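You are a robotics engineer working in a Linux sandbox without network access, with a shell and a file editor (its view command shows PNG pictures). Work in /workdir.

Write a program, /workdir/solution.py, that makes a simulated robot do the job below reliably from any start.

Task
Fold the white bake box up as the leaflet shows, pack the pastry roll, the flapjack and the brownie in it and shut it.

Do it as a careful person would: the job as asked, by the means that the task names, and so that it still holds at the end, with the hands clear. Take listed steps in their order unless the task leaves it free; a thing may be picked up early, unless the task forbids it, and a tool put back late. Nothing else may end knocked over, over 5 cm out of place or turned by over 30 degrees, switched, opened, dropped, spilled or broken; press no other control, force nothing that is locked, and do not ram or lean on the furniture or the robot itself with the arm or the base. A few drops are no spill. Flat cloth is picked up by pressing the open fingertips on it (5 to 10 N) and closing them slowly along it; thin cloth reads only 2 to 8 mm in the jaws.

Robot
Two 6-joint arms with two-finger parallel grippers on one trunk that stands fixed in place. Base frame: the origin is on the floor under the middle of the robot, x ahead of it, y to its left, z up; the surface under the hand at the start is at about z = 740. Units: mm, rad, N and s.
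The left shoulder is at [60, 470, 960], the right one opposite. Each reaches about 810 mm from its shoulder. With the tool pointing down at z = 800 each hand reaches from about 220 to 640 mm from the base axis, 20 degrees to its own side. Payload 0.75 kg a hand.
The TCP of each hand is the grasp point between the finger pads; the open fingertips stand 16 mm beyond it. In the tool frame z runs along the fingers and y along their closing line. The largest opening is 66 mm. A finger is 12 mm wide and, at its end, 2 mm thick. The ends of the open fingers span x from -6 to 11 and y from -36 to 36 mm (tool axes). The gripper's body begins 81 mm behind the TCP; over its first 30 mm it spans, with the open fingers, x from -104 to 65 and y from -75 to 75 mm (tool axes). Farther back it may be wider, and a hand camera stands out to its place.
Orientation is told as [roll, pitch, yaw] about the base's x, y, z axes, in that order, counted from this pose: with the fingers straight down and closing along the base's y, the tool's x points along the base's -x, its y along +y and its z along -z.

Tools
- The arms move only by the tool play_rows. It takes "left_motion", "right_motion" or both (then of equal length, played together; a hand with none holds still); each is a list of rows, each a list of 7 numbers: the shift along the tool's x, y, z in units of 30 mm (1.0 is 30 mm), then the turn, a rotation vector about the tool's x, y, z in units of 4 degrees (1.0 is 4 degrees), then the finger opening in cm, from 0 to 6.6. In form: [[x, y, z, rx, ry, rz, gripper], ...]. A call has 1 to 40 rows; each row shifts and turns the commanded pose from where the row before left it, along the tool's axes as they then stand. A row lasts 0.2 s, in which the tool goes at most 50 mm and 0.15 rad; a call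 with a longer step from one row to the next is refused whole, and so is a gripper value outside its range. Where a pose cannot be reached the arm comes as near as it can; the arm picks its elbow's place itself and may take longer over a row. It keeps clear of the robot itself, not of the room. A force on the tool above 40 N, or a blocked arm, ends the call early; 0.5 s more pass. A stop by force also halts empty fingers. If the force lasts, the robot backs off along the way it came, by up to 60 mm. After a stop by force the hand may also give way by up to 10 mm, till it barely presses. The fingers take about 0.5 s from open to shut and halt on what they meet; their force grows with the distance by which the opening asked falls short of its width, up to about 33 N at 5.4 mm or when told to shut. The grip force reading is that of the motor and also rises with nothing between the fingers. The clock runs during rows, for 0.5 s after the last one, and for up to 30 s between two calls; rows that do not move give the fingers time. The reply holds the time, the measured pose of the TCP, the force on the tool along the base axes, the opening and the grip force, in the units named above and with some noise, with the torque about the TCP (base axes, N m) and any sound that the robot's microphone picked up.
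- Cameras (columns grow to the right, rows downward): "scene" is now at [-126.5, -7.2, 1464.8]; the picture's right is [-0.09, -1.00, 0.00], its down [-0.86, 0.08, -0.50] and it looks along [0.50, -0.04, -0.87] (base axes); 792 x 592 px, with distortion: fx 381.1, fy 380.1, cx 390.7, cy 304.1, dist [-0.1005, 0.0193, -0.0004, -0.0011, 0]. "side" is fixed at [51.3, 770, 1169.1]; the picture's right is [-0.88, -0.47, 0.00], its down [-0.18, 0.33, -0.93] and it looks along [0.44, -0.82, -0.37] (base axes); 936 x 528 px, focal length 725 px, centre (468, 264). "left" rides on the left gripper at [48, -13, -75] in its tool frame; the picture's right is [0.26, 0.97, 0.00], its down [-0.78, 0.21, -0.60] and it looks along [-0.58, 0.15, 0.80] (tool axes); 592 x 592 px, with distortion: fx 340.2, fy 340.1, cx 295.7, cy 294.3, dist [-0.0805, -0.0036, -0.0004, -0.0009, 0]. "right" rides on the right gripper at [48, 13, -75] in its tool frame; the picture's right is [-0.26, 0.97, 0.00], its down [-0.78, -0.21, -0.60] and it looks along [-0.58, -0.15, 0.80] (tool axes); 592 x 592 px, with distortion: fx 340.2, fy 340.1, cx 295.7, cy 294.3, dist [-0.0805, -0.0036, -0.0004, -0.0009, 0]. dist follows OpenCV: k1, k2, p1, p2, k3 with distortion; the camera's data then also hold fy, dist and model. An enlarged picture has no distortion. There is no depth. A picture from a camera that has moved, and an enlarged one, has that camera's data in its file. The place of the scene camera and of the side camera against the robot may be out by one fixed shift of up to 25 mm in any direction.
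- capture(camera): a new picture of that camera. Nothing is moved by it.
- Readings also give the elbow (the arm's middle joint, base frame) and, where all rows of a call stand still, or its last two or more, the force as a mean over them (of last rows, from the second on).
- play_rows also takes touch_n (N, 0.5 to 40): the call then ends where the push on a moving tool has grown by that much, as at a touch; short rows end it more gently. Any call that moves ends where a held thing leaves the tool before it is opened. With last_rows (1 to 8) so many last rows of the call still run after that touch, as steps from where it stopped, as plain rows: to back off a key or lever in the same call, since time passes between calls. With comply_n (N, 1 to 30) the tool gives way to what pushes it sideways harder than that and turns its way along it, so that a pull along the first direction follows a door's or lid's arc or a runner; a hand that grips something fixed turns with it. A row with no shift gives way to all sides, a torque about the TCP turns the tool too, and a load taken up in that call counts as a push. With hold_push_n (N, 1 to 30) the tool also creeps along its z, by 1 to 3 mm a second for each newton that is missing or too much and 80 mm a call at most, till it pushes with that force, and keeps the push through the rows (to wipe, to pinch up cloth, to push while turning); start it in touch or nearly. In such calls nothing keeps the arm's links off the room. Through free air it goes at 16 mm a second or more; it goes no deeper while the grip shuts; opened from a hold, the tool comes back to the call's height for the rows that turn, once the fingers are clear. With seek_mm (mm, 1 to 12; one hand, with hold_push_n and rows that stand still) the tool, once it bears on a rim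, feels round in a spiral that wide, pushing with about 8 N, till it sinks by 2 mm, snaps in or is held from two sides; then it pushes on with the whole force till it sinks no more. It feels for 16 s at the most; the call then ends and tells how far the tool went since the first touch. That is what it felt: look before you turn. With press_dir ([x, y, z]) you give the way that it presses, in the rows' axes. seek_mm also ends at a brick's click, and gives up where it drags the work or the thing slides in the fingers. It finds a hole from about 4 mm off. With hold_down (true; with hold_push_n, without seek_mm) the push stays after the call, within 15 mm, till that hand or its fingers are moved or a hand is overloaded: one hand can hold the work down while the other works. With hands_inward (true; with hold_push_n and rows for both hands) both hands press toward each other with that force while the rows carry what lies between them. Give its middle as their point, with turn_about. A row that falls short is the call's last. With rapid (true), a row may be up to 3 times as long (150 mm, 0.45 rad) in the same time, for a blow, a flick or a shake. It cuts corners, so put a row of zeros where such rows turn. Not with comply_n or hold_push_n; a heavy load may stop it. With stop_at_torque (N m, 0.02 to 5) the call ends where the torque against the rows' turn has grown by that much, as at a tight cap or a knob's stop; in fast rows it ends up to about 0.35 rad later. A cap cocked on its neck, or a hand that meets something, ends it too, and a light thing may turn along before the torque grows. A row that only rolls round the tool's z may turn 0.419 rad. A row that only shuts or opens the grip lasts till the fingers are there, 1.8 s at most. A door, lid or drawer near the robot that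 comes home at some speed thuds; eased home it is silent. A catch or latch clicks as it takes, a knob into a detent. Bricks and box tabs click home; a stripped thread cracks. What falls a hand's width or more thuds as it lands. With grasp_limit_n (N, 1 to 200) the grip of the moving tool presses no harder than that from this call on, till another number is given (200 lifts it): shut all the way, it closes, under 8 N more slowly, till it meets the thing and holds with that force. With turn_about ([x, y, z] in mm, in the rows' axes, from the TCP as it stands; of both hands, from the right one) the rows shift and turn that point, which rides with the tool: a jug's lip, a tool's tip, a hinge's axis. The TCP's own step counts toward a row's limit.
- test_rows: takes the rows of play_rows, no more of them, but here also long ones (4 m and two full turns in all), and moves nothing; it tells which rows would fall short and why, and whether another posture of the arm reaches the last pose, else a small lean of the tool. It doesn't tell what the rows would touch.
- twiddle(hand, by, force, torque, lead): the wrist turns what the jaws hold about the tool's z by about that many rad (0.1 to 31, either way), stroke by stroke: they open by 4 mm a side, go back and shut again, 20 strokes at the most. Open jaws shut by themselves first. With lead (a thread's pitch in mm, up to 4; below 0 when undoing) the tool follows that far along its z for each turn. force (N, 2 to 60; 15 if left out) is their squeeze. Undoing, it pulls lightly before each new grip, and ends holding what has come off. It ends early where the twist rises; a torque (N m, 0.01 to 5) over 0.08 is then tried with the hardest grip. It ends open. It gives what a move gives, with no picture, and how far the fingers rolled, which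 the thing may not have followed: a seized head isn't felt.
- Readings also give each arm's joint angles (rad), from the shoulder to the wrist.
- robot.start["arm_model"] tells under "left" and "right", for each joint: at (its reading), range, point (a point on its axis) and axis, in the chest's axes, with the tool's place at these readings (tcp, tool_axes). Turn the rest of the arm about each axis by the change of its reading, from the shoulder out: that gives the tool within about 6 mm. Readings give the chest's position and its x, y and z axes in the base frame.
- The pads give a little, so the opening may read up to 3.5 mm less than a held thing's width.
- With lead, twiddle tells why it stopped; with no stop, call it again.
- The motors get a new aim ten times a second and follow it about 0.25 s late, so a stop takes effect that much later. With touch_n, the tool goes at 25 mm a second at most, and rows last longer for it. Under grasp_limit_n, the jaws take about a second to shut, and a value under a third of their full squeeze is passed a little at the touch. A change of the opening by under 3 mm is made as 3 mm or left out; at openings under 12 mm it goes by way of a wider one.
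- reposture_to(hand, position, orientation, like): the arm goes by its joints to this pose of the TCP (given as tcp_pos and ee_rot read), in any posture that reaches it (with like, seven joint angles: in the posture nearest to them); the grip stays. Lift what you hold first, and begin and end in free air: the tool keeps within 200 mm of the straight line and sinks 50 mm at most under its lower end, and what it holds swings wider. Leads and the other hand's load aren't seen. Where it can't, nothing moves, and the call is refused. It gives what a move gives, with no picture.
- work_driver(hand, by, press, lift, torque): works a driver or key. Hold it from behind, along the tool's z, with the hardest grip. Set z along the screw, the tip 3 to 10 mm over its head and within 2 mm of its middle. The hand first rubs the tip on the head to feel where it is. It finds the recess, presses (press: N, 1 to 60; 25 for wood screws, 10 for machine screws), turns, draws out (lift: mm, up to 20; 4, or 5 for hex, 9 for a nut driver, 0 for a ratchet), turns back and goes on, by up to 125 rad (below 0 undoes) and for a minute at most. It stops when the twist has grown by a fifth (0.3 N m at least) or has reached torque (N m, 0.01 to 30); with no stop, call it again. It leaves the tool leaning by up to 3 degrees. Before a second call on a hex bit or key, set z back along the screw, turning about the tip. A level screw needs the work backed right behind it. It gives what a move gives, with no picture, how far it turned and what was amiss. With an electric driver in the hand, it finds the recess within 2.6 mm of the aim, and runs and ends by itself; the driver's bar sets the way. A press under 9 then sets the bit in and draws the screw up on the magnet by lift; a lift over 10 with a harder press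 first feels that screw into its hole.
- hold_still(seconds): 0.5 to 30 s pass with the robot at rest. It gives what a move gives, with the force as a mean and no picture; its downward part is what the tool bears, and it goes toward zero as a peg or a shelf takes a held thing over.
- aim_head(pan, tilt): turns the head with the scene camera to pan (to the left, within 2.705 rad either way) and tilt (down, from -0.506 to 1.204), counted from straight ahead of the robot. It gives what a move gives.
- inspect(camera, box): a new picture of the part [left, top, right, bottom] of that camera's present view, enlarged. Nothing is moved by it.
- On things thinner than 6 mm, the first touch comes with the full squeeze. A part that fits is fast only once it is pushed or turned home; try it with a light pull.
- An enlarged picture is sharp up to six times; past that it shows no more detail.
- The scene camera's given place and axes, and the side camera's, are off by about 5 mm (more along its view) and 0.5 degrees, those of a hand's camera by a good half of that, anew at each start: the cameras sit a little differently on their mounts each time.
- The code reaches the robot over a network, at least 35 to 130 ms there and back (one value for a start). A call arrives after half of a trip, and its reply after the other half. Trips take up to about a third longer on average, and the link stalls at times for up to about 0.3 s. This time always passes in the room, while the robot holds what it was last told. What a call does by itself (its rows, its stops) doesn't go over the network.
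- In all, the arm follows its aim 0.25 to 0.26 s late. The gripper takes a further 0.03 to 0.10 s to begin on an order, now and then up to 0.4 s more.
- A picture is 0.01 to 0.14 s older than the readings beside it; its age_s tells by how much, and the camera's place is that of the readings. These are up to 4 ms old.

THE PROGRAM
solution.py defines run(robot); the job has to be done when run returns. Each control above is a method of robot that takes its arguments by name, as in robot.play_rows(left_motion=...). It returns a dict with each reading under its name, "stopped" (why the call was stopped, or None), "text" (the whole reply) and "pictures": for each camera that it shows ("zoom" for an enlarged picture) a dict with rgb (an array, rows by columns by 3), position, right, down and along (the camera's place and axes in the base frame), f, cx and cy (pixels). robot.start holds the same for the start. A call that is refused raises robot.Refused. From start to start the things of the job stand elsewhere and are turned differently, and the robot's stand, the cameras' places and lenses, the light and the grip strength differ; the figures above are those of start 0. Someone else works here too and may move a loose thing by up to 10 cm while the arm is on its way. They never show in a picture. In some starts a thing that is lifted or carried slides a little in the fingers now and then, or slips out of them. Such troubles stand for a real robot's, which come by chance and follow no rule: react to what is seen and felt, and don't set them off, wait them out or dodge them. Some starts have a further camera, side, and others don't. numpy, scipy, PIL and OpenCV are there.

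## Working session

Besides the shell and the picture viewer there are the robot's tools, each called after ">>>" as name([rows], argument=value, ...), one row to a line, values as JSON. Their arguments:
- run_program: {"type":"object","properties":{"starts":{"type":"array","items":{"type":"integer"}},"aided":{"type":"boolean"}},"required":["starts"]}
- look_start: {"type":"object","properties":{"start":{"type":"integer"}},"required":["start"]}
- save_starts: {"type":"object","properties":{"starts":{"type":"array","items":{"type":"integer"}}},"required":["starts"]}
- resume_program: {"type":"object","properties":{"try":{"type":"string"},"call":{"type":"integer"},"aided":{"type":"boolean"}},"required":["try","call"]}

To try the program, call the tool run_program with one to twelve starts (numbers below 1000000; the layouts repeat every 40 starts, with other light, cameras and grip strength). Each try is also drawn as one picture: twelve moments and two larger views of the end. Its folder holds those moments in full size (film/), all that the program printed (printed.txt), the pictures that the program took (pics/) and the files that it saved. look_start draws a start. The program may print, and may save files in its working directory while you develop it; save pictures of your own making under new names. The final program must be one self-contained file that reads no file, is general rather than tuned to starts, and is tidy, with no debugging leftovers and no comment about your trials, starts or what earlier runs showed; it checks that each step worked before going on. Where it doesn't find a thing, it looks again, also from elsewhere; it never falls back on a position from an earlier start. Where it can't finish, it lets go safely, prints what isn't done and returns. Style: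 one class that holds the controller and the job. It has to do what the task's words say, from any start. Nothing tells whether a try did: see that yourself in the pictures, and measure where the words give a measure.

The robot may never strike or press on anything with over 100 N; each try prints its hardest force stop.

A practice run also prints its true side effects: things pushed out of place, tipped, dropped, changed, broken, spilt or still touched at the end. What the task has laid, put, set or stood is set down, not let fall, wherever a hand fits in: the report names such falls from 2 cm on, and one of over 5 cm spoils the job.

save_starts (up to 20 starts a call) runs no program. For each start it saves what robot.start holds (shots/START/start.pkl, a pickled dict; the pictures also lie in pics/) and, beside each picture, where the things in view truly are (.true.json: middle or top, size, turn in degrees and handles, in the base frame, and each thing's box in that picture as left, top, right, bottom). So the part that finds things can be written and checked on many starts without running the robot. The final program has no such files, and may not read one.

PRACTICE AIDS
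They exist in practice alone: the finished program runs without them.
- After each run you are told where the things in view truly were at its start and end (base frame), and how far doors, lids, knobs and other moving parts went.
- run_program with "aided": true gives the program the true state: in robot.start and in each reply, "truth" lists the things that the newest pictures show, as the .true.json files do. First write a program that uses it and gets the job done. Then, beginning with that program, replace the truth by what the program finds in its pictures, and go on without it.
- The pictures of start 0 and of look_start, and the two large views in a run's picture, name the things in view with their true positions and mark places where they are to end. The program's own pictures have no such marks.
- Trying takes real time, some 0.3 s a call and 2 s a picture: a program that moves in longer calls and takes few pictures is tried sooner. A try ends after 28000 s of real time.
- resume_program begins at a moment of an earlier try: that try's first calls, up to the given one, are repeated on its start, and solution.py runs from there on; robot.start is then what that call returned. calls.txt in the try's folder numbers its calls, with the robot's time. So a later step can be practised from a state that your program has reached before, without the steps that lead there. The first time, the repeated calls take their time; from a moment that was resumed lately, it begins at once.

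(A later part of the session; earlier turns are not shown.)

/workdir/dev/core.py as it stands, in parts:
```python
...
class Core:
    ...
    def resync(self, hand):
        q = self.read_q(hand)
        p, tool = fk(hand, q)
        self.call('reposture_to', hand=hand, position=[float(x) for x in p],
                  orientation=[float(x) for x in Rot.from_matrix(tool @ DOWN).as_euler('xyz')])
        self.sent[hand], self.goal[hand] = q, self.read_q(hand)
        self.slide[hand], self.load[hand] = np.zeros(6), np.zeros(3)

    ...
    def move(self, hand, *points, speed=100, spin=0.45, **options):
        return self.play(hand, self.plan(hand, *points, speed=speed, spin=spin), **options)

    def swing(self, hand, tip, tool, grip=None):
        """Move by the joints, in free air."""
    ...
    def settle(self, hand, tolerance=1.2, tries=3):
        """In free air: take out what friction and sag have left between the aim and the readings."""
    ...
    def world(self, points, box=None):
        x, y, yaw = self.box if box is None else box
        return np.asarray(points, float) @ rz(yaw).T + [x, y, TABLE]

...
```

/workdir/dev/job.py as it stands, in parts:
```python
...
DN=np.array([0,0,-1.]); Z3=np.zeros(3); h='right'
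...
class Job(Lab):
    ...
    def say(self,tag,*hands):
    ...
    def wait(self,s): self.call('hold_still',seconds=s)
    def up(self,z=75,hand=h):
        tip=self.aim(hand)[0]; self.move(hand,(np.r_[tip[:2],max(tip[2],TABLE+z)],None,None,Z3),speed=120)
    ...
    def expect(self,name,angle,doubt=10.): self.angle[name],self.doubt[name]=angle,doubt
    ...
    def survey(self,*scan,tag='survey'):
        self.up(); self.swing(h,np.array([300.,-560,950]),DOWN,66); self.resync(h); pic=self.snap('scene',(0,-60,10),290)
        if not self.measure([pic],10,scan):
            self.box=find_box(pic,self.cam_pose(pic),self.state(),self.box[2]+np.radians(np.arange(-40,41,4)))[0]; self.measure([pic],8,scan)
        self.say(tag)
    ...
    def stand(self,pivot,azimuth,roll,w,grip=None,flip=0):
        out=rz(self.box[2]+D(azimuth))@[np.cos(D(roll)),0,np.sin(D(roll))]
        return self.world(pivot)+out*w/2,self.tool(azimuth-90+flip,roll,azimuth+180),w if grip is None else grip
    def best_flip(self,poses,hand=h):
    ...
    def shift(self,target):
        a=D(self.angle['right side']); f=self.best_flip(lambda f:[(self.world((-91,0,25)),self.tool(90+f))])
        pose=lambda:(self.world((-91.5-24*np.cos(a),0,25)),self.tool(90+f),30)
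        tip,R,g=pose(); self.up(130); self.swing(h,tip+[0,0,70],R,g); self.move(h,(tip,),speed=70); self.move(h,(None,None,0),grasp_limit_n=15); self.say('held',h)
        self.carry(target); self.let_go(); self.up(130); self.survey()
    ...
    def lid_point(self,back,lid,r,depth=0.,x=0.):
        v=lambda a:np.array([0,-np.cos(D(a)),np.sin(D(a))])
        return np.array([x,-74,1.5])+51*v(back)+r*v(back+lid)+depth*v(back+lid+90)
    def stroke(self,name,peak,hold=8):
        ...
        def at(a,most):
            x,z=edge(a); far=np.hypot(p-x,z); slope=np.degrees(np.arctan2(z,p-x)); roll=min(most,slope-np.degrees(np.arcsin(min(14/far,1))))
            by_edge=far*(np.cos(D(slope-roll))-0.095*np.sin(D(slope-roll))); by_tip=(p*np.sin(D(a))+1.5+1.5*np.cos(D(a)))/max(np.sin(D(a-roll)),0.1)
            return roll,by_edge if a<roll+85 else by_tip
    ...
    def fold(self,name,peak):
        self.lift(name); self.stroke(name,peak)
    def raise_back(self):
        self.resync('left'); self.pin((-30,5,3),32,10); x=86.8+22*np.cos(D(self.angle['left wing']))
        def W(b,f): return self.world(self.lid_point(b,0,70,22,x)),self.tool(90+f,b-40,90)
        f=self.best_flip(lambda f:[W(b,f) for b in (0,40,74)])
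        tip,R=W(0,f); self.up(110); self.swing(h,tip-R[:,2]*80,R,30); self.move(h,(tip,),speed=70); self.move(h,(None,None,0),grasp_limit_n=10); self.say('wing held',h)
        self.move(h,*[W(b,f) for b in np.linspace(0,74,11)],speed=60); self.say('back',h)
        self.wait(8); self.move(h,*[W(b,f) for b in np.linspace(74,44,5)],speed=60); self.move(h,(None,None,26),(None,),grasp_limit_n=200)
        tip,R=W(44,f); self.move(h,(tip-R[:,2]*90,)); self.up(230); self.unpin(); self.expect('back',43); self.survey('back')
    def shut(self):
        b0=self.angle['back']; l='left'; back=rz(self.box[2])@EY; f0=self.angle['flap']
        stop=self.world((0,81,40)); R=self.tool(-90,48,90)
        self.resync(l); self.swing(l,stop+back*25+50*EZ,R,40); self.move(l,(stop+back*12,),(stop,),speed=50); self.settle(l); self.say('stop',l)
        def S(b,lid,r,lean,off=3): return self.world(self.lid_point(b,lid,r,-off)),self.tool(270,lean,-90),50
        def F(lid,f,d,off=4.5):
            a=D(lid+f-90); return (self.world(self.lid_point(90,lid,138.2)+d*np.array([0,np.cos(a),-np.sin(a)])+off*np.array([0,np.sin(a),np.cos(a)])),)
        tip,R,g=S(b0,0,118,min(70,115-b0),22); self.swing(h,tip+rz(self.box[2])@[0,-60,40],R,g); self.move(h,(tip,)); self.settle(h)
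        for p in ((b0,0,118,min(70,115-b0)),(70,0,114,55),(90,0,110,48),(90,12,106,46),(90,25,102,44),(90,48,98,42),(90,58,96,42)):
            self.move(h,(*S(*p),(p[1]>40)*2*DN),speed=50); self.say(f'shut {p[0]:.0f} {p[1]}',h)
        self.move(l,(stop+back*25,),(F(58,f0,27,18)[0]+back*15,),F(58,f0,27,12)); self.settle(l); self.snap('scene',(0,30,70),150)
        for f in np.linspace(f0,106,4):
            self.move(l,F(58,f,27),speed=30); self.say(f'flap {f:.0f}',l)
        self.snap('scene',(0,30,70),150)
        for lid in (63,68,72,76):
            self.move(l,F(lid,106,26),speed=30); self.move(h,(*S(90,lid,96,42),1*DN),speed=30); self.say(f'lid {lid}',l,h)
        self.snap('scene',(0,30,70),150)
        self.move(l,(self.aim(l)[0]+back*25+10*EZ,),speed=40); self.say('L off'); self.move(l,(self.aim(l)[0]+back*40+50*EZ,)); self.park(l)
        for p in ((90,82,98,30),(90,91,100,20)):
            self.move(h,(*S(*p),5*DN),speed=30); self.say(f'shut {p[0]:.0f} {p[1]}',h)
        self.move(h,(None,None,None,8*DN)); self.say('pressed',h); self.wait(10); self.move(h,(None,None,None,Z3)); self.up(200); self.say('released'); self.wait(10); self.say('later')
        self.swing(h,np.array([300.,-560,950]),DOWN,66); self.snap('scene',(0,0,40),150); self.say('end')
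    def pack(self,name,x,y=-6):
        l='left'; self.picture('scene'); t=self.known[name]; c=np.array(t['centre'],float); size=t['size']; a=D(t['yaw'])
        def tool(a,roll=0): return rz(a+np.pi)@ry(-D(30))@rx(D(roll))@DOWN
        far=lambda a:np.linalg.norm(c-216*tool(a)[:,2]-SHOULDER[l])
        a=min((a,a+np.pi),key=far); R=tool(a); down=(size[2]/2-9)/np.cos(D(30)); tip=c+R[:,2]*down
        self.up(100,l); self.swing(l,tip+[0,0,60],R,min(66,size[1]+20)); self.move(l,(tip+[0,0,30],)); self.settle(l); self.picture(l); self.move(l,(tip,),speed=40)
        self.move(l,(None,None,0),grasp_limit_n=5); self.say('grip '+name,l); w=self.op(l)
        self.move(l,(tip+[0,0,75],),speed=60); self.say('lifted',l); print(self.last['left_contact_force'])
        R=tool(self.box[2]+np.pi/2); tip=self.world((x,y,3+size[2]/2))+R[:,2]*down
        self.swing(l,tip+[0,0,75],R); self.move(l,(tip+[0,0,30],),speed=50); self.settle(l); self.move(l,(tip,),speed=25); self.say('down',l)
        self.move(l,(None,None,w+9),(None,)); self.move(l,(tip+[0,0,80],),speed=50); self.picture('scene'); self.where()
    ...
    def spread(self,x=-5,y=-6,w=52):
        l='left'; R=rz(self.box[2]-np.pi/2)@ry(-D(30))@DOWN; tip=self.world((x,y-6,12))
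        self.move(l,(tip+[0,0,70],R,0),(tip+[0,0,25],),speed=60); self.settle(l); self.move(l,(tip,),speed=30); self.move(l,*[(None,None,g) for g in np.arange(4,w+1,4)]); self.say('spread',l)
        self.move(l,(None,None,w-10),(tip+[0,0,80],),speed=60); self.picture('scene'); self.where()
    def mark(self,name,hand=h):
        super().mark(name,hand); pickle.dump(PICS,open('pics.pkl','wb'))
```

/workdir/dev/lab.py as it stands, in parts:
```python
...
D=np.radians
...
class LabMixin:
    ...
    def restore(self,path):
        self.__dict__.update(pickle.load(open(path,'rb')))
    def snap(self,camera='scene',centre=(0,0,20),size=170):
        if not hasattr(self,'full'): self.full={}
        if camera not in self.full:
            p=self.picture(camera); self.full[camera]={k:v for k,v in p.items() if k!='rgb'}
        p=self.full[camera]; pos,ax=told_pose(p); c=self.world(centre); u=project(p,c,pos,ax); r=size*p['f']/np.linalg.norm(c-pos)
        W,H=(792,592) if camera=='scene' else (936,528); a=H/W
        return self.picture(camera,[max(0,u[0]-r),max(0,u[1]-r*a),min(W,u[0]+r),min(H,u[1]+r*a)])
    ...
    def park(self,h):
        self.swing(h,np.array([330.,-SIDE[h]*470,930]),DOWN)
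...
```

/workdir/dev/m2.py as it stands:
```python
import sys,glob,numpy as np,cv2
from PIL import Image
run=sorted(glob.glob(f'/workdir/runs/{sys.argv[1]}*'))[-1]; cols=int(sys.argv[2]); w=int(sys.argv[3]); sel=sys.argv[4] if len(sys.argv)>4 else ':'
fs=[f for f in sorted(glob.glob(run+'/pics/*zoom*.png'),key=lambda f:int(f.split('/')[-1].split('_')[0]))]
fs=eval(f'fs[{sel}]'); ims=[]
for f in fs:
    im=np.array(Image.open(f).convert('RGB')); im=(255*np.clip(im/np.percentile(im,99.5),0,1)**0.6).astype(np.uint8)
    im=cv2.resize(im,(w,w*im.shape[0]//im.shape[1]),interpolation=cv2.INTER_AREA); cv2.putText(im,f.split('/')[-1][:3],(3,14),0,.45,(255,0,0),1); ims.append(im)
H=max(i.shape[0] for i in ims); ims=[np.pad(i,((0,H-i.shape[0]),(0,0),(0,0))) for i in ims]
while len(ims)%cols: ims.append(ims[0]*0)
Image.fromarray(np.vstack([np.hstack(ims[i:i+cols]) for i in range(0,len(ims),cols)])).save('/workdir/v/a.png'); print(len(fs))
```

```bash
cd /workdir; cat > solution.py <<'E'
import sys; sys.path.insert(0,'/workdir/dev')
from job import *
def run(robot):
    j=Job(robot); j.restore('/workdir/runs/044_start16/h.pkl')
    j.box=np.array([360,-149,D(-5)]); j.expect('left wing',39); j.survey(); j.shift((378,-130,D(-8)))
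    j.stroke('left wing',155); j.survey(); j.mark('h'); j.fold('flap',108); j.survey(); j.mark('i')
    j.shift((360,-135,D(20))); j.raise_back(); j.mark('k')
    j.pack('flapjack',-40); j.pack('brownie',35); j.spread(); j.pack('pastry roll',-5); j.park('left'); j.survey(); j.mark('l')
    j.shut(); j.mark('m')
E
```

```text
(no output)
```

>>> resume_program(try="044_start16", call=642, aided=true)

```text
start 16: the program ran to its end; ended at 2074 s after 285 calls; force stops 6, the hardest at 50 N; side effects: none; picture: runs/045_start16/film.png
truly, at the start (base frame, mm): white bake box middle [400.0, -53.0, 741.0], turned -178.0 degrees; pastry roll middle [580.0, 286.0, 758.0], turned -76.0 degrees; white bake box inside top [400.0, -55.0, 743.0], turned -178.0 degrees; flapjack middle [506.0, 273.0, 755.0], turned -85.0 degrees; brownie middle [429.0, 260.0, 756.0], turned -72.0 degrees; white bake box right side middle [283.0, -56.0, 741.0], turned to 0.0 degrees (shut 90.0, open 0.0); white bake box back wall middle [403.0, -153.0, 741.0], turned to -0.0 degrees (shut 90.0, open 0.0); white bake box right back ear middle [286.0, -156.0, 741.0], turned to 0.0 degrees (shut 90.0, open 0.0); white bake box front wall middle [397.0, 47.0, 741.0], turned to -0.0 degrees (shut 90.0, open 0.0); white bake box right front ear middle [280.0, 43.0, 741.0], turned to -0.0 degrees (shut 90.0, open 0.0); white bake box wall top middle [396.0, 75.0, 741.0], turned to -0.0 degrees (shut 90.0, open 0.0); white bake box left side middle [517.0, -50.0, 741.0], turned to 0.0 degrees (shut 90.0, open 0.0); white bake box inner wall middle [396.0, 104.0, 741.0], turned to -0.0 degrees (shut 90.0, open 0.0); baking sheet middle [506.0, 273.0, 744.0], turned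 -80.0 degrees; white bake box left back ear middle [520.0, -149.0, 741.0], turned to 0.0 degrees (shut 90.0, open 0.0); white bake box lid middle [405.0, -247.0, 741.0], turned to 0.0 degrees (shut 90.0, open 0.0)
truly, at the end (base frame, mm): white bake box middle [368.0, -70.0, 741.0], turned -165.0 degrees; pastry roll middle [366.0, -83.0, 757.0], turned -75.0 degrees; white bake box inside top [369.0, -72.0, 743.0], turned -165.0 degrees; flapjack middle [311.0, -99.0, 754.0], turned -69.0 degrees; brownie middle [422.0, -65.0, 755.0], turned -80.0 degrees; orange t-shirt middle [534.0, 604.0, 775.0], its own corners (two of the hem, then the upper outer ends) [[594.0, 628.0, 741.0], [543.0, 581.0, 741.0], [428.0, 615.0, 741.0], [510.0, 643.0, 741.0]], the middle of its top edge [518.0, 625.0, 817.0], 17% lying open; lens cloth middle [487.0, -726.0, 756.0], its own corners [[459.0, -652.0, 741.0], [467.0, -733.0, 741.0], [551.0, -842.0, 741.0], [429.0, -752.0, 741.0]], 24% lying open; baking sheet middle [506.0, 273.0, 744.0], turned -80.0 degrees; white bake box lid flap middle [406.0, -215.0, 921.0], turned to 62.9 degrees (shut 90.0, open 0.0); white bake box right lid wing middle [314.0, -208.0, 852.0], turned to 89.5 degrees (shut 90.0, open 0.0); white bake box lid middle [402.0, -202.0, 842.0], turned to 20.6 degrees (shut 90.0, open 0.0)
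truly, parts that move: white bake box right side turns from 90 (shut) to 0 (open) degrees: 0 at the start, 0 to 89.7 on the way, 89.5 at the end; white bake box back wall turns from 90 (shut) to 0 (open) degrees: -0 at the start, -0.5 to 90.9 on the way, 46.2 at the end; white bake box right back ear turns from 90 (shut) to 0 (open) degrees: 0 at the start, 0 to 100 on the way, 90.1 at the end; white bake box front wall turns from 90 (shut) to 0 (open) degrees: -0 at the start, -0 to 90.5 on the way, 89.4 at the end; white bake box right front ear turns from 90 (shut) to 0 (open) degrees: -0 at the start, -0 to 90.2 on the way, 89.6 at the end; white bake box wall top turns from 90 (shut) to 0 (open) degrees: -0 at the start, -0 to 94 on the way, 90.7 at the end; white bake box left side turns from 90 (shut) to 0 (open) degrees: 0 at the start, 0 to 89.7 on the way, 89.2 at the end; white bake box inner wall turns from 90 (shut) to 0 (open) degrees: -0 at the start, -0 to 88.5 on the way, 88.5 at the end
 err -3,-3,0.3 li41(0) | tip [  3. -10. 124.] e [ 3. -7.  4.] w51 g2
  <887> stopped in row 2 (right hand): the force on the tool passed its limit at 40 N (the readings are from after the stop); the commanded pose is now the measured one
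STOPPED stopped in row 2 (right hand): the force on the tool passed its limit at 40 N (the reading
[888] shut 90 58: box 370,-127,19 t0 err -10,-8,0.2 to92 in87(90) LW81 RBE99(89) | tip [ 10.  -9. 125.] e [0. 0. 0.] w50 g1
[894] flap 63: box 370,-127,19 t0 err -10,-8,0.3 LBE98(90) | tip [  1.  70. 117.] e [1. 1. 1.] w42 g0
[895] flap 77: box 370,-127,19 t0 err -10,-8,0.3  | tip [  2.  66. 111.] e [2. 0. 1.] w42 g0
[896] flap 92: box 370,-127,19 t0 err -10,-8,0.3  | tip [  2.  60. 105.] e [ 2. -0.  1.] w42 g0
[897] flap 106: box 370,-127,19 t0 err -10,-8,0.3  | tip [  2.  55. 101.] e [2. 0. 0.] w42 g0
[900] lid 63: box 366,-112,18 t0 err -5,-23,1.4 LW79(83) | tip [ 1. 60. 88.] e [ 1.  1. -3.] w42 g0 | tip [ 11.   6. 123.] e [11. -4. 24.] w50 g0
STOPPED stopped in row 2 (right hand): the force on the tool passed its limit at 40 N (the reading
[903] lid 68: box 365,-107,18 t0 err -4,-27,1.5  | tip [ 3. 62. 75.] e [ 3.  1. -3.] w42 g0 | tip [ 11.   9. 122.] e [0. 0. 0.] w50 g1
STOPPED stopped in row 7 (right hand): the force on the tool passed its limit at 40 N (the reading
[906] lid 72: box 365,-103,17 t0 err -4,-32,2.7  | tip [ 2. 61. 76.] e [ 2. -2.  7.] w42 g0 | tip [ 12.  12. 121.] e [0. 0. 0.] w50 g0
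STOPPED stopped in row 8 (right hand): the force on the tool passed its limit at 40 N (the reading
[909] lid 76: box 365,-100,16 t0 err -5,-35,3.3 RBE96(89) | tip [ 3. 58. 77.] e [ 3. -5. 17.] w42 g0 | tip [ 13.  14. 120.] e [0. 0. 0.] w50 g0
[911] L off: box 365,-100,16 t0 err -5,-35,3.4 fl52(63) LBE94(90)
STOPPED stopped in row 7 (right hand): the force on the tool passed its limit at 50 N (the reading
[916] shut 90 82: box 367,-91,14 t0 err -6,-44,5.4 LW77(83) RBE93(89) | tip [ 18.  18. 117.] e [0. 0. 0.] w50 g0
STOPPED stopped in row 7 (right hand): the force on the tool passed its limit at 50 N (the reading
[918] shut 90 91: box 369,-84,14 t0 err -8,-51,5.6 LBE93(90) | tip [ 22.  21. 115.] e [0. 0. 0.] w50 g0
[919] pressed: box 369,-84,14 t0 err -8,-51,5.5  | tip [ 19.  19. 111.] e [-3. -2. -4.] w50 g0
[922] released: box 368,-70,15 t0 err -8,-65,4.7 ba73(32) li27(0) LBE90 RBE90
[923] later: box 368,-70,15 t0 err -8,-65,4.7 ba71(32) fl54(63)
[926] end: box 368,-70,-345 t0 err -7,-65,4.5 li21(0) fl63
saved m at call 927
```

```bash
cd /workdir; head -n 60 runs/045_start16/printed.txt | cut -c1-260; python dev/m2.py 045 3 500 -5:
```

```text
  <643> right joints allow a turn about the tool's z of: [3.84, -2.094]
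  <643> stops so far: 1, the hardest at 40 N
  <647> 2.65 times; it has an f, cx and cy of its own
[647] survey: box 360,-149,-5 t0 err -0,-1,0.4 frnan(88) tonan(90) innan(90) LSnan(89) LFEnan(90) LBE90 LW39 RSnan(90) RFEnan(90) RBE89 RW90
[652] held: box 359,-149,-4 t0 err 1,-1,-0.1 fr90 to94(90) in85(90) LS90 RS90 RFE90 | tip [-92.  -1.  23.] e [-1. -1. -2.] w2 g15
[653] carried: box 377,-130,-8 t1 err 1,0,0.1  | tip [-92.  -2.  25.] e [-0. -2. -0.] w2 g15
[661] survey: box 378,-130,-8 t0 err -1,-1,0.4 frnan(89) tonan(90) innan(90) LSnan(89) LFEnan(90) LBE90 LW39 RSnan(90) RFEnan(90) RBE89 RW90
  <665> taken
  <672> stopped in row 5 (right hand): the held thing left the tool; the commanded pose is now the measured one
STOPPED stopped in row 5 (right hand): the held thing left the tool; the commanded pose is now the
[677] left wing stroke est 39 true 39 p 24 most 44 [51 r17 w58: 48/56/0] [71 r29 w52: 67/51/1] [91 r41 w45: 83/44/0] [111 r44 w33: 107/30/0] [131 r44 w19: 125/16/0] [155 r44 w11: 142/9/0]: box 372,-129,-9 t0 err 5,-2,0.8 LFE90 LW142(39) | tip [  66. -214.    6
[681] rest: box 372,-126,-9 t0 err 6,-5,0.9 LW83(91)
[686] survey: box 372,-126,-9 t0 err -1,-1,0.5 frnan(89) tonan(90) innan(90) LSnan(89) LFEnan(90) LBE90 LW83 RSnan(90) RFEnan(90) RBE89 RW90
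saved h at call 687
flap est 0 true 0 limit 20 pinch 0/52/7 12/52/6 28/50/6 rest  13/62/0
STOPPED stopped in row 5 (right hand): the held thing left the tool; the commanded pose is now the
flap est 12 true 13 limit 50 pinch 13/52/8 26/51/6 45/49/7 64/46/7 80/42/6 rest  41/60/0
  poor fit 723 23 41
[735] flap stroke est 41 true 41 p 25 most 45 [53 r18 w58: 50/56/0] [73 r30 w52: 69/51/0] [93 r42 w44: 90/42/0] [108 r45 w36: 108/33/0]: box 375,-112,-9 t0 err 1,0,0.1 fl108(41) | tip [  -1. -253.   15.] e [-1. -3. -1.] w33 g0
[739] rest: box 375,-110,-9 t0 err 0,-2,-0.1 fl62
[744] survey: box 375,-110,-9 t0 err -0,-2,0.0 frnan(89) tonan(90) innan(90) fl62 LSnan(89) LFEnan(90) LBE89 LW83 RSnan(90) RFEnan(90) RBE89 RW90
saved i at call 745
[750] held: box 376,-110,-9 t0 err -1,-2,0.2  | tip [-91.   1.  25.] e [ 1.  1. -0.] w2 g15
[751] carried: box 361,-133,19 t0 err -1,-2,0.9  | tip [-89.   2.  25.] e [2. 2. 0.] w2 g15
[759] survey: box 361,-133,19 t0 err -0,-2,0.3 frnan(89) tonan(90) innan(90) fl62 LSnan(89) LFEnan(90) LBEnan(90) LW83 RS90 RFEnan(90) RBE89 RW90
  <761> left joints allow a turn about the tool's z of: [2.967, -2.967]
[769] pin: box 361,-133,19 t0 err -1,-2,0.4  | tip [-31.   4.   6.] e [-1. -1.  1.] w0 g21
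[774] wing held: box 361,-133,19 t0 err -1,-2,0.4 LW90(83) | tip [  89. -194.   22.] e [-1.  1. -2.] w2 g9
[775] back: box 361,-134,19 t0 err -0,-1,0.6 ba72(0) li2 | tip [ 88. -89. 122.] e [-1. -3. -2.] w2 g10
[790] survey: box 361,-133,19 t0 err -0,-2,0.3 frnan(89) tonan(90) innan(90) ba32 li-0 fl62 LSnan(89) LFEnan(90) LBEnan(90) LW83 RS90 RFEnan(90) RBE89 RW90
saved k at call 791
[800] grip flapjack: box 361,-133,19 t0 err -0,-2,0.4  | tip [274. 333.  15.] e [ 2. -3.  2.] w36 g6
[801] lifted: box 361,-133,19 t0 err -0,-2,0.4  | tip [272. 336.  89.] e [-0.  1.  1.] w36 g6
[-1.4, 0.1, -9.5]
[808] down: box 361,-133,19 t0 err -0,-2,0.4  | tip [-41.  -7.  13.] e [-1. -0.  1.] w36 g6
    [('pa', [344.0, 324.0, 18.0], -95, 0), ('fl', [-40.0, -7.0, 14.0], -90, 0), ('br', [192.0, 349.0, 16.0], -91, 0)]
[822] grip brownie: box 361,-133,19 t0 err -0,-2,0.4  | tip [198. 345.  14.] e [ 2. -3.  1.] w44 g2
[823] lifted: box 361,-133,19 t0 err -0,-2,0.4  | tip [194. 346.  90.] e [-1. -2.  2.] w41 g4
[-1.6, -1.4, -9.9]
[830] down: box 361,-133,19 t0 err -0,-2,0.4  | tip [34. -9. 12.] e [-1. -1.  0.] w41 g3
    [('pa', [344.0, 324.0, 18.0], -95, 0), ('fl', [-40.0, -7.0, 14.0], -90, 0), ('br', [34.0, -5.0, 15.0], -90, 0)]
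[839] spread: box 361,-133,19 t0 err -0,-2,0.3  | tip [ -8. -15.  14.] e [-3. -3.  2.] w52 g0
    [('pa', [344.0, 324.0, 18.0], -95, 0), ('fl', [-62.0, -9.0, 14.0], -84, 0), ('br', [52.0, -6.0, 15.0], -94, 0)]
[852] grip pastry roll: box 361,-133,19 t0 err -0,-2,0.3  | tip [346. 321.  11.] e [-1.  0. -2.] w36 g3
[853] lifted: box 361,-133,19 t0 err -0,-2,0.3  | tip [348. 320.  91.] e [ 1. -1.  3.] w34 g4
[-1.9, -0.3, -9.6]
[860] down: box 361,-133,19 t0 err -0,-2,0.3  | tip [-7. -9. 14.] e [-2. -0.  2.] w34 g4
    [('pa', [-5.0, -8.0, 17.0], -90, 0), ('fl', [-62.0, -9.0, 14.0], -84, 0), ('br', [52.0, -6.0, 15.0], -94, 0)]
[870] survey: box 361,-133,19 t0 err -0,-2,0.1 frnan(90) tonan(90) innan(90) ba32 fl62 LSnan(89) LFEnan(90) LBEnan(90) LW83 RS90 RFEnan(90) RBE89 RW90
saved l at call 871
[877] stop: box 361,-133,19 t0 err -1,-2,0.3  | tip [ 0. 81. 39.] e [ 0.  0. -1.] w42 g0
[881] shut 32 0: box 361,-134,19 t0 err -1,-1,0.4  | tip [   1. -217.   85.] e [ 1.  2. -2.] w50 g0
[882] shut 70 0: box 361,-134,19 t0 err -1,-1,0.4 ba66(32) li5(0) | tip [  -1. -134.  154.] e [-1. -1. -2.] w50 g0
[883] shut 90 0: box 361,-134,19 t0 err -1,-1,0.4 ba86(32) | tip [ -1. -77. 161.] e [-1.  0. -1.] w50 g0
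[884] shut 90 12: box 361,-134,19 t0 err -1,-1,0.4 ba90(32) li10(0) | tip [ -1. -57. 156.] e [-1. -2. -1.] w50 g0
[885] shut 90 25: box 361,-134,19 t0 err -1,-1,0.4 li23(0) | tip [ -0. -36. 146.] e [-0. -2. -0.] w50 g0
[886] shut 90 48: box 364,-132,19 t0 err -3,-3,0.3 li41(0) | tip [  3. -10. 124.] e [ 3. -7.  4.] w51 g2
  <887> stopped in row 2 (right hand): the force on the tool passed its limit at 40 N (the readings are from after the stop); the commanded pose is now the measured one
STOPPED stopped in row 2 (right hand): the force on the tool passed its limit at 40 N (the reading
[888] shut 90 58: box 370,-127,19 t0 err -10,-8,0.2 to92 in87(90) LW81 RBE99(89) | tip [ 10.  -9. 125.] e [0. 0. 0.] w50 g1
5
```

View /workdir/v/a.png

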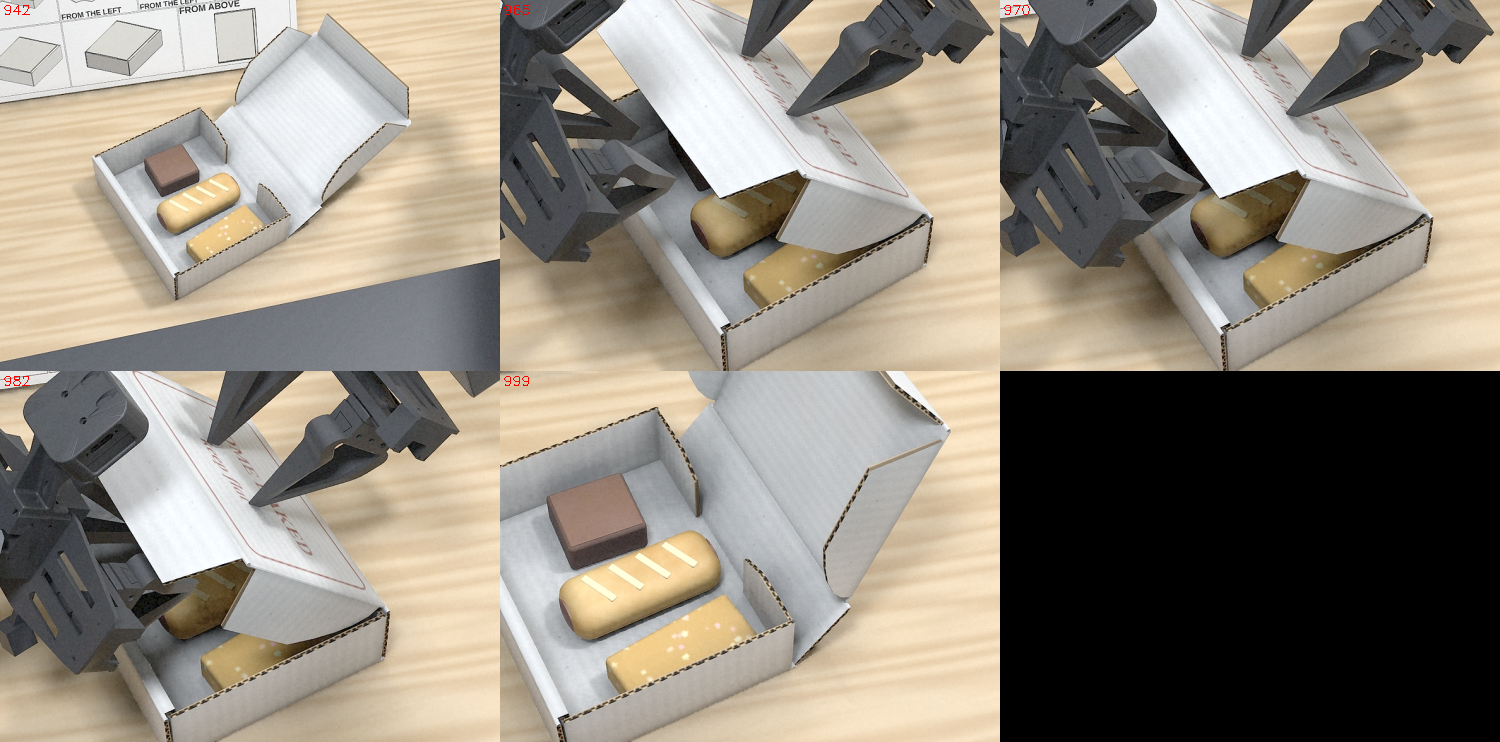

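```bash
cd /workdir; cat > solution.py <<'E'
import sys; sys.path.insert(0,'/workdir/dev')
from job import *
def run(robot):
    j=Job(robot); j.restore('/workdir/runs/045_start16/i.pkl')
    j.stroke('left wing',163); j.survey(); j.stroke('right wing',163,20); j.survey(); j.mark('i')
    j.shift((360,-135,D(20))); j.raise_back(); j.mark('k')
    j.pack('flapjack',-40); j.pack('brownie',35); j.spread(-3,-6,48); j.pack('pastry roll',-3); j.park('left'); j.survey(); j.mark('l')
    j.shut(); j.mark('m')
E
```

```text
(no output)
```

>>> resume_program(try="045_start16", call=745, aided=true)

```text
start 16: the program ran to its end; ended at 2185 s after 223 calls; force stops 1, the hardest at 46 N; side effects: none; picture: runs/046_start16/film.png
truly, at the start (base frame, mm): white bake box middle [400.0, -53.0, 741.0], turned -178.0 degrees; pastry roll middle [580.0, 286.0, 758.0], turned -76.0 degrees; white bake box inside top [400.0, -55.0, 743.0], turned -178.0 degrees; flapjack middle [506.0, 273.0, 755.0], turned -85.0 degrees; brownie middle [429.0, 260.0, 756.0], turned -72.0 degrees; white bake box right side middle [283.0, -56.0, 741.0], turned to 0.0 degrees (shut 90.0, open 0.0); white bake box back wall middle [403.0, -153.0, 741.0], turned to -0.0 degrees (shut 90.0, open 0.0); white bake box right back ear middle [286.0, -156.0, 741.0], turned to 0.0 degrees (shut 90.0, open 0.0); white bake box front wall middle [397.0, 47.0, 741.0], turned to -0.0 degrees (shut 90.0, open 0.0); white bake box right front ear middle [280.0, 43.0, 741.0], turned to -0.0 degrees (shut 90.0, open 0.0); white bake box wall top middle [396.0, 75.0, 741.0], turned to -0.0 degrees (shut 90.0, open 0.0); white bake box left side middle [517.0, -50.0, 741.0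], turned to 0.0 degrees (shut 90.0, open 0.0); white bake box inner wall middle [396.0, 104.0, 741.0], turned to -0.0 degrees (shut 90.0, open 0.0); baking sheet middle [506.0, 273.0, 744.0], turned -80.0 degrees; white bake box left back ear middle [520.0, -149.0, 741.0], turned to 0.0 degrees (shut 90.0, open 0.0); white bake box lid middle [405.0, -247.0, 741.0], turned to 0.0 degrees (shut 90.0, open 0.0)
truly, at the end (base frame, mm): white bake box middle [367.0, -134.0, 741.0], turned -161.0 degrees; pastry roll middle [367.0, -142.0, 757.0], turned -72.0 degrees; white bake box inside top [367.0, -136.0, 743.0], turned -161.0 degrees; flapjack middle [315.0, -160.0, 754.0], turned -68.0 degrees; brownie middle [421.0, -127.0, 755.0], turned -78.0 degrees; orange t-shirt middle [534.0, 604.0, 775.0], its own corners (two of the hem, then the upper outer ends) [[594.0, 628.0, 741.0], [543.0, 581.0, 741.0], [428.0, 615.0, 741.0], [510.0, 643.0, 741.0]], the middle of its top edge [518.0, 625.0, 817.0], 17% lying open; white bake box lid flap middle [415.0, -278.0, 927.0], turned to -0.7 degrees (shut 90.0, open 0.0); white bake box right lid wing middle [320.0, -269.0, 847.0], turned to 89.3 degrees (shut 90.0, open 0.0); lens cloth middle [487.0, -726.0, 756.0], its own corners [[459.0, -652.0, 741.0], [467.0, -733.0, 741.0], [551.0, -842.0, 741.0], [429.0, -752.0, 741.0]], 24% lying open; baking sheet middle [506.0, 273.0, 744.0], turned -80.0 degrees; white bake box lid middle [409.0, -258.0, 839.0], turned to 39.9 degrees (shut 90.0, open 0.0); white bake box right back ear middle [330.0, -222.0, 767.0], turned to 89.1 degrees (shut 90.0, open 0.0); white bake box back wall middle [397.0, -224.0, 757.0], turned to 36.8 degrees (shut 90.0, open 0.0); white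 bake box left lid wing middle [487.0, -212.0, 847.0], turned to 85.2 degrees (shut 90.0, open 0.0); white bake box right side middle [280.0, -164.0, 767.0], turned to 89.6 degrees (shut 90.0, open 0.0)
truly, parts that move: white bake box right side turns from 90 (shut) to 0 (open) degrees: 0 at the start, 0 to 89.7 on the way, 89.6 at the end; white bake box back wall turns from 90 (shut) to 0 (open) degrees: -0 at the start, -0.5 to 90.5 on the way, 36.8 at the end; white bake box right back ear turns from 90 (shut) to 0 (open) degrees: 0 at the start, 0 to 90 on the way, 89.1 at the end; white bake box front wall turns from 90 (shut) to 0 (open) degrees: -0 at the start, -0 to 89.5 on the way, 89.5 at the end; white bake box right front ear turns from 90 (shut) to 0 (open) degrees: -0 at the start, -0 to 89.6 on the way, 89.6 at the end; white bake box wall top turns from 90 (shut) to 0 (open) degrees: -0 at the start, -0 to 93.8 on the way, 93.1 at the end; white bake box left side turns from 90 (shut) to 0 (open) degrees: 0 at the start, 0 to 89.6 on the way, 89.5 at the end; white bake box inner wall turns from 90 (shut) to 0 (open) degrees: -0 at the start, -0 to 86.1 on the way, 86.1 at the end
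(90) LW85 RS90 RFEnan(90) RBE89 RW90
saved l at call 913
[921] stop: box 361,-132,19 t0 err -1,-1,0.4  | tip [ 0. 81. 39.] e [ 0.  0. -1.] w40 g0
[928] shut 31 0: box 361,-132,19 t0 err -1,-1,0.4  | tip [   1. -219.   86.] e [ 1.  1. -1.] w50 g0
[929] shut 70 0: box 361,-132,19 t0 err -1,-1,0.4 li5(0) | tip [   2. -135.  154.] e [ 2. -2. -2.] w50 g0
[930] shut 90 0: box 361,-132,19 t0 err -1,-1,0.4 li7(0) | tip [  2. -78. 162.] e [ 2. -1. -0.] w50 g0
[931] shut 90 12: box 360,-132,19 t0 err -0,-1,0.5 li10(0) | tip [  1. -57. 157.] e [ 1. -2.  0.] w50 g0
[932] shut 90 25: box 359,-129,19 t0 err 1,-4,0.4 ba90(31) li20(0) | tip [  0. -37. 146.] e [ 0. -3. -1.] w50 g0
[933] shut 90 48: box 359,-129,19 t0 err 1,-4,0.4 li45(0) | tip [ -1.  -5. 117.] e [-1. -2. -4.] w50 g0
[934] shut 90 58: box 359,-129,19 t0 err 1,-4,0.4 li57(0) LW88 | tip [ -0.   5. 103.] e [-0. -0. -3.] w50 g0
[940] flap 62: box 359,-129,19 t0 err 1,-4,0.4 fl66(62) | tip [ -0.  70. 115.] e [-0.  1. -1.] w40 g0
[941] flap 77: box 359,-129,19 t0 err 1,-4,0.4 fl76(62) | tip [  0.  66. 109.] e [ 0.  1. -1.] w40 g0
[942] flap 91: box 359,-129,19 t0 err 1,-4,0.4 ba88(31) li61(0) fl87(62) | tip [  0.  62. 104.] e [ 0.  1. -0.] w40 g0
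[943] flap 106: box 360,-130,19 t0 err 0,-3,0.4 ba84(31) li66(0) fl97(62) | tip [  1.  55. 101.] e [ 1.  0. -0.] w40 g0
[946] lid 63: box 362,-136,19 t0 err -2,3,0.5 li71(0) fl81(62) | tip [-0. 59. 90.] e [-0.  0. -1.] w40 g0 | tip [-1.  9. 95.] e [-1. -1. -3.] w50 g0
[948] lid 68: box 362,-137,19 t0 err -2,4,0.4 ba86(31) li75(0) fl78(62) | tip [-0. 62. 80.] e [-0.  1.  2.] w40 g0 | tip [ 1. 13. 89.] e [ 1. -1. -2.] w50 g0
[950] lid 72: box 363,-139,19 t0 err -3,6,0.5 li78(0) | tip [ 0. 63. 71.] e [ 0. -0.  2.] w40 g0 | tip [ 1. 16. 84.] e [ 1. -1. -1.] w50 g0
[952] lid 76: box 364,-140,19 t0 err -4,7,0.5  | tip [ 1. 61. 70.] e [ 1. -2. 11.] w40 g0 | tip [ 3. 15. 84.] e [ 3. -3.  6.] w50 g1
[954] L off: box 364,-139,19 t0 err -4,6,0.5 ba88(31) li80(0) fl63
[958] shut 90 82: box 364,-139,19 t0 err -4,6,0.5 li84(0) fl48(62) | tip [-0. 20. 66.] e [-0. -3. -3.] w50 g1
[959] shut 90 91: box 366,-137,19 t0 err -6,4,0.8 ba90(31) li88(0) fl-2(62) | tip [ 2. 23. 56.] e [ 2. -3.  2.] w50 g1
[960] pressed: box 366,-137,19 t0 err -6,4,0.8 fl-8(62) | tip [ 2. 23. 56.] e [ 2. -3.  2.] w50 g0
[963] released: box 367,-134,19 t0 err -7,1,0.7 li54(0) fl-1(62) LW85
[964] later: box 367,-134,19 t0 err -7,1,0.7 
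[967] end: box 367,-134,19 t0 err -7,1,0.6 ba37(31) li40(0)
saved m at call 968
```

```bash
cd /workdir; head -n 14 runs/046_start16/printed.txt | cut -c1-330; python dev/m2.py 046 2 700 -4:
```

```text
  <746> right joints allow a turn about the tool's z of: [3.316, -2.618]
  <746> stops so far: 1, the hardest at 40 N
  <749> taken
[759] left wing stroke est 83 true 83 p 42 most 44 [95 r32 w54: 96/51/0] [115 r38 w42: 116/39/0] [135 r41 w30: 136/27/0] [155 r29 w22: 148/23/0] [163 r-6 w66: 85/63/0]: box 369,-112,-9 t0 err 6,1,0.1 in86(90) fl62 LS90 LFE90 LBE89 LW85(83) RS90 RBE89 RW90 | tip [  75. -212.    3.] e [-3. -2.  3.] w63 g0
[763] rest: box 371,-113,-9 t0 err 4,1,-0.1 to94(90)
  <768> 2.66 times; it has an f, cx and cy of its own
[768] survey: box 371,-113,-9 t0 err -1,-1,0.2 frnan(88) tonan(90) innan(90) fl62 LSnan(89) LFEnan(90) LBE89 LW85(95) RSnan(90) RFEnan(90) RBE89 RW90
  <780> stopped in row 7 (right hand): the force on the tool passed its limit at 46 N (the readings are from after the stop); the commanded pose is now the measured one
STOPPED stopped in row 7 (right hand): the force on the tool passed its limit at 46 N (the reading
[781] right wing stroke est 84 true 90 p 43 most 44 [96 r32 w54: 100/50/0] [116 r38 w42: 119/38/0] [136 r40 w30: 135/27/0] [163 r-11 w126: 90/53/0]: box 374,-113,-9 t0 err -3,-3,0.3 RFE90 | tip [ -72. -211.   17.] e [0. 0. 0.] w53 g0
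[785] rest: box 378,-112,-9 t0 err -7,-4,0.1 
[790] survey: box 378,-112,-9 t0 err -1,-2,0.6 frnan(89) tonan(90) innan(90) fl62 LSnan(89) LFEnan(90) LBE89 LW85(94) RSnan(90) RFEnan(90) RBE89 RW90
saved i at call 791
[796] held: box 377,-112,-9 t0 err -0,-2,0.2 fr90 | tip [-91.   0.  27.] e [0. 0. 2.] w2 g15
4
```

View /workdir/v/a.png

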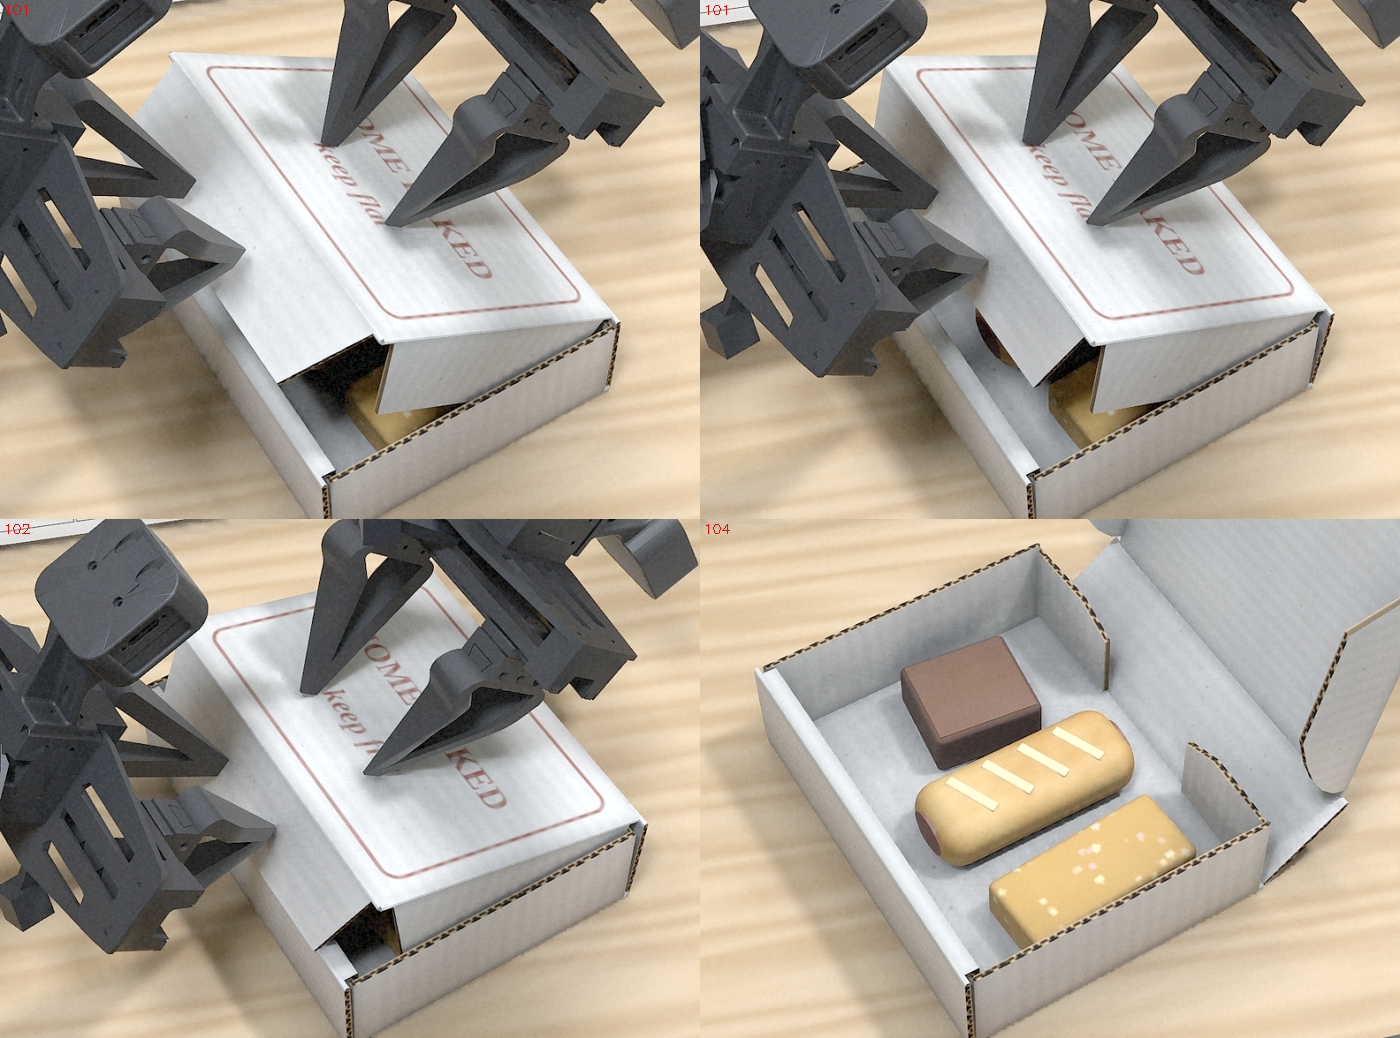

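```bash
cd /workdir; python - <<'E'
s=open('dev/job.py').read()
s=s.replace("roll=min(most,slope-np.degrees(np.arcsin(min(14/far,1))))\n","roll=most if a>120 else min(most,slope-np.degrees(np.arcsin(min(14/far,1))))\n")
a=s.index("    def shut(self):"); b=s.index("    def pack(self")
s=s[:a]+'''    def shut(self):
        b0=self.angle['back']; l='left'; back=rz(self.box[2])@EY; f0=self.angle['flap']
        stop=self.world((0,81,40)); R=self.tool(-90,48,90)
        self.resync(l); self.swing(l,stop+back*25+50*EZ,R,40); self.move(l,(stop+back*12,),(stop,),speed=50); self.settle(l); self.say('stop',l)
        def S(b,lid,r,lean,w=0,off=2.5,f=None): return self.stand(self.lid_point(b,lid,r,-off)-w*np.array([0,np.cos(D(lean)),np.sin(D(lean))]),90,lean,w,flip=flip if f is None else f)
        def B(lid,w=62):
            t=D(90-lid); return self.stand((0,-77,38),90,np.degrees(t+np.arcsin((1.5-3*np.sin(t)+14.5*np.cos(t))/w)),w,flip=flip)
        def F(lid,f,d,off=4.5):
            a=D(lid+f-90); p=self.lid_point(90,lid,138.2); d=min(d,(p[2]-63)/np.sin(a))
            return (self.world(p+d*np.array([0,np.cos(a),-np.sin(a)])+off*np.array([0,np.sin(a),np.cos(a)])),)
        flip=self.best_flip(lambda f:[S(b0,0,118,68,f=f),S(90,0,110,50,f=f),S(90,50,60,50,f=f),S(90,90,60,15,f=f)]); print('flip',flip)
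        tip,R,g=S(b0,0,122,min(70,115-b0),0,22); self.swing(h,tip+rz(self.box[2])@[0,-60,40],R,g); self.move(h,(tip,)); self.settle(h)
        for p in ((b0,0,122,min(70,115-b0)),(70,0,114,62),(90,0,110,58),(90,12,106,56),(90,25,102,54),(90,48,98,52,62)):
            self.move(h,S(*p),speed=50,grasp_limit_n=200); self.say(f'shut {p[0]:.0f} {p[1]}',h)
        for lid in (50,58):
            self.move(h,B(lid),speed=30); self.settle(h); self.say(f'backed {lid}',h)
        self.move(l,(stop+back*25,),(F(58,f0,29,18)[0]+back*15,),F(58,f0,29,12)); self.settle(l); self.snap('scene',(0,0,70),150)
        for f in np.linspace(f0,110,4):
            self.move(l,F(58,f,29),speed=30); self.say(f'flap {f:.0f}',l)
        self.snap('scene',(0,0,70),150)
        for lid in (63,68,72,76):
            self.move(l,F(lid,110,29),speed=30); self.move(h,B(lid),speed=30); self.say(f'lid {lid}',l,h)
        self.snap('scene',(0,0,70),150)
        self.move(l,(self.aim(l)[0]+back*25+10*EZ,),speed=40); self.say('L off'); self.move(l,(self.aim(l)[0]+back*40+50*EZ,)); self.park(l)
        for lid in (83,90):
            self.move(h,(*B(lid),5*DN),speed=30); self.say(f'shut {lid}',h)
        self.move(h,(None,None,None,8*DN)); self.say('pressed',h); self.wait(10); self.move(h,(None,None,None,Z3),(self.aim(h)[0]-6*back+8*EZ,),speed=20); self.up(200); self.say('released'); self.wait(10); self.say('later')
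        self.swing(h,np.array([300.,-560,950]),DOWN,66); self.snap('scene',(0,0,40),150); self.say('end')
'''+s[b:]
open('dev/job.py','w').write(s)
E
cat > solution.py <<'E'
import sys; sys.path.insert(0,'/workdir/dev')
from job import *
def run(robot):
    j=Job(robot); j.restore('/workdir/runs/046_start16/l.pkl')
    j.shut(); j.mark('m')
E
```

```text
(no output)
```

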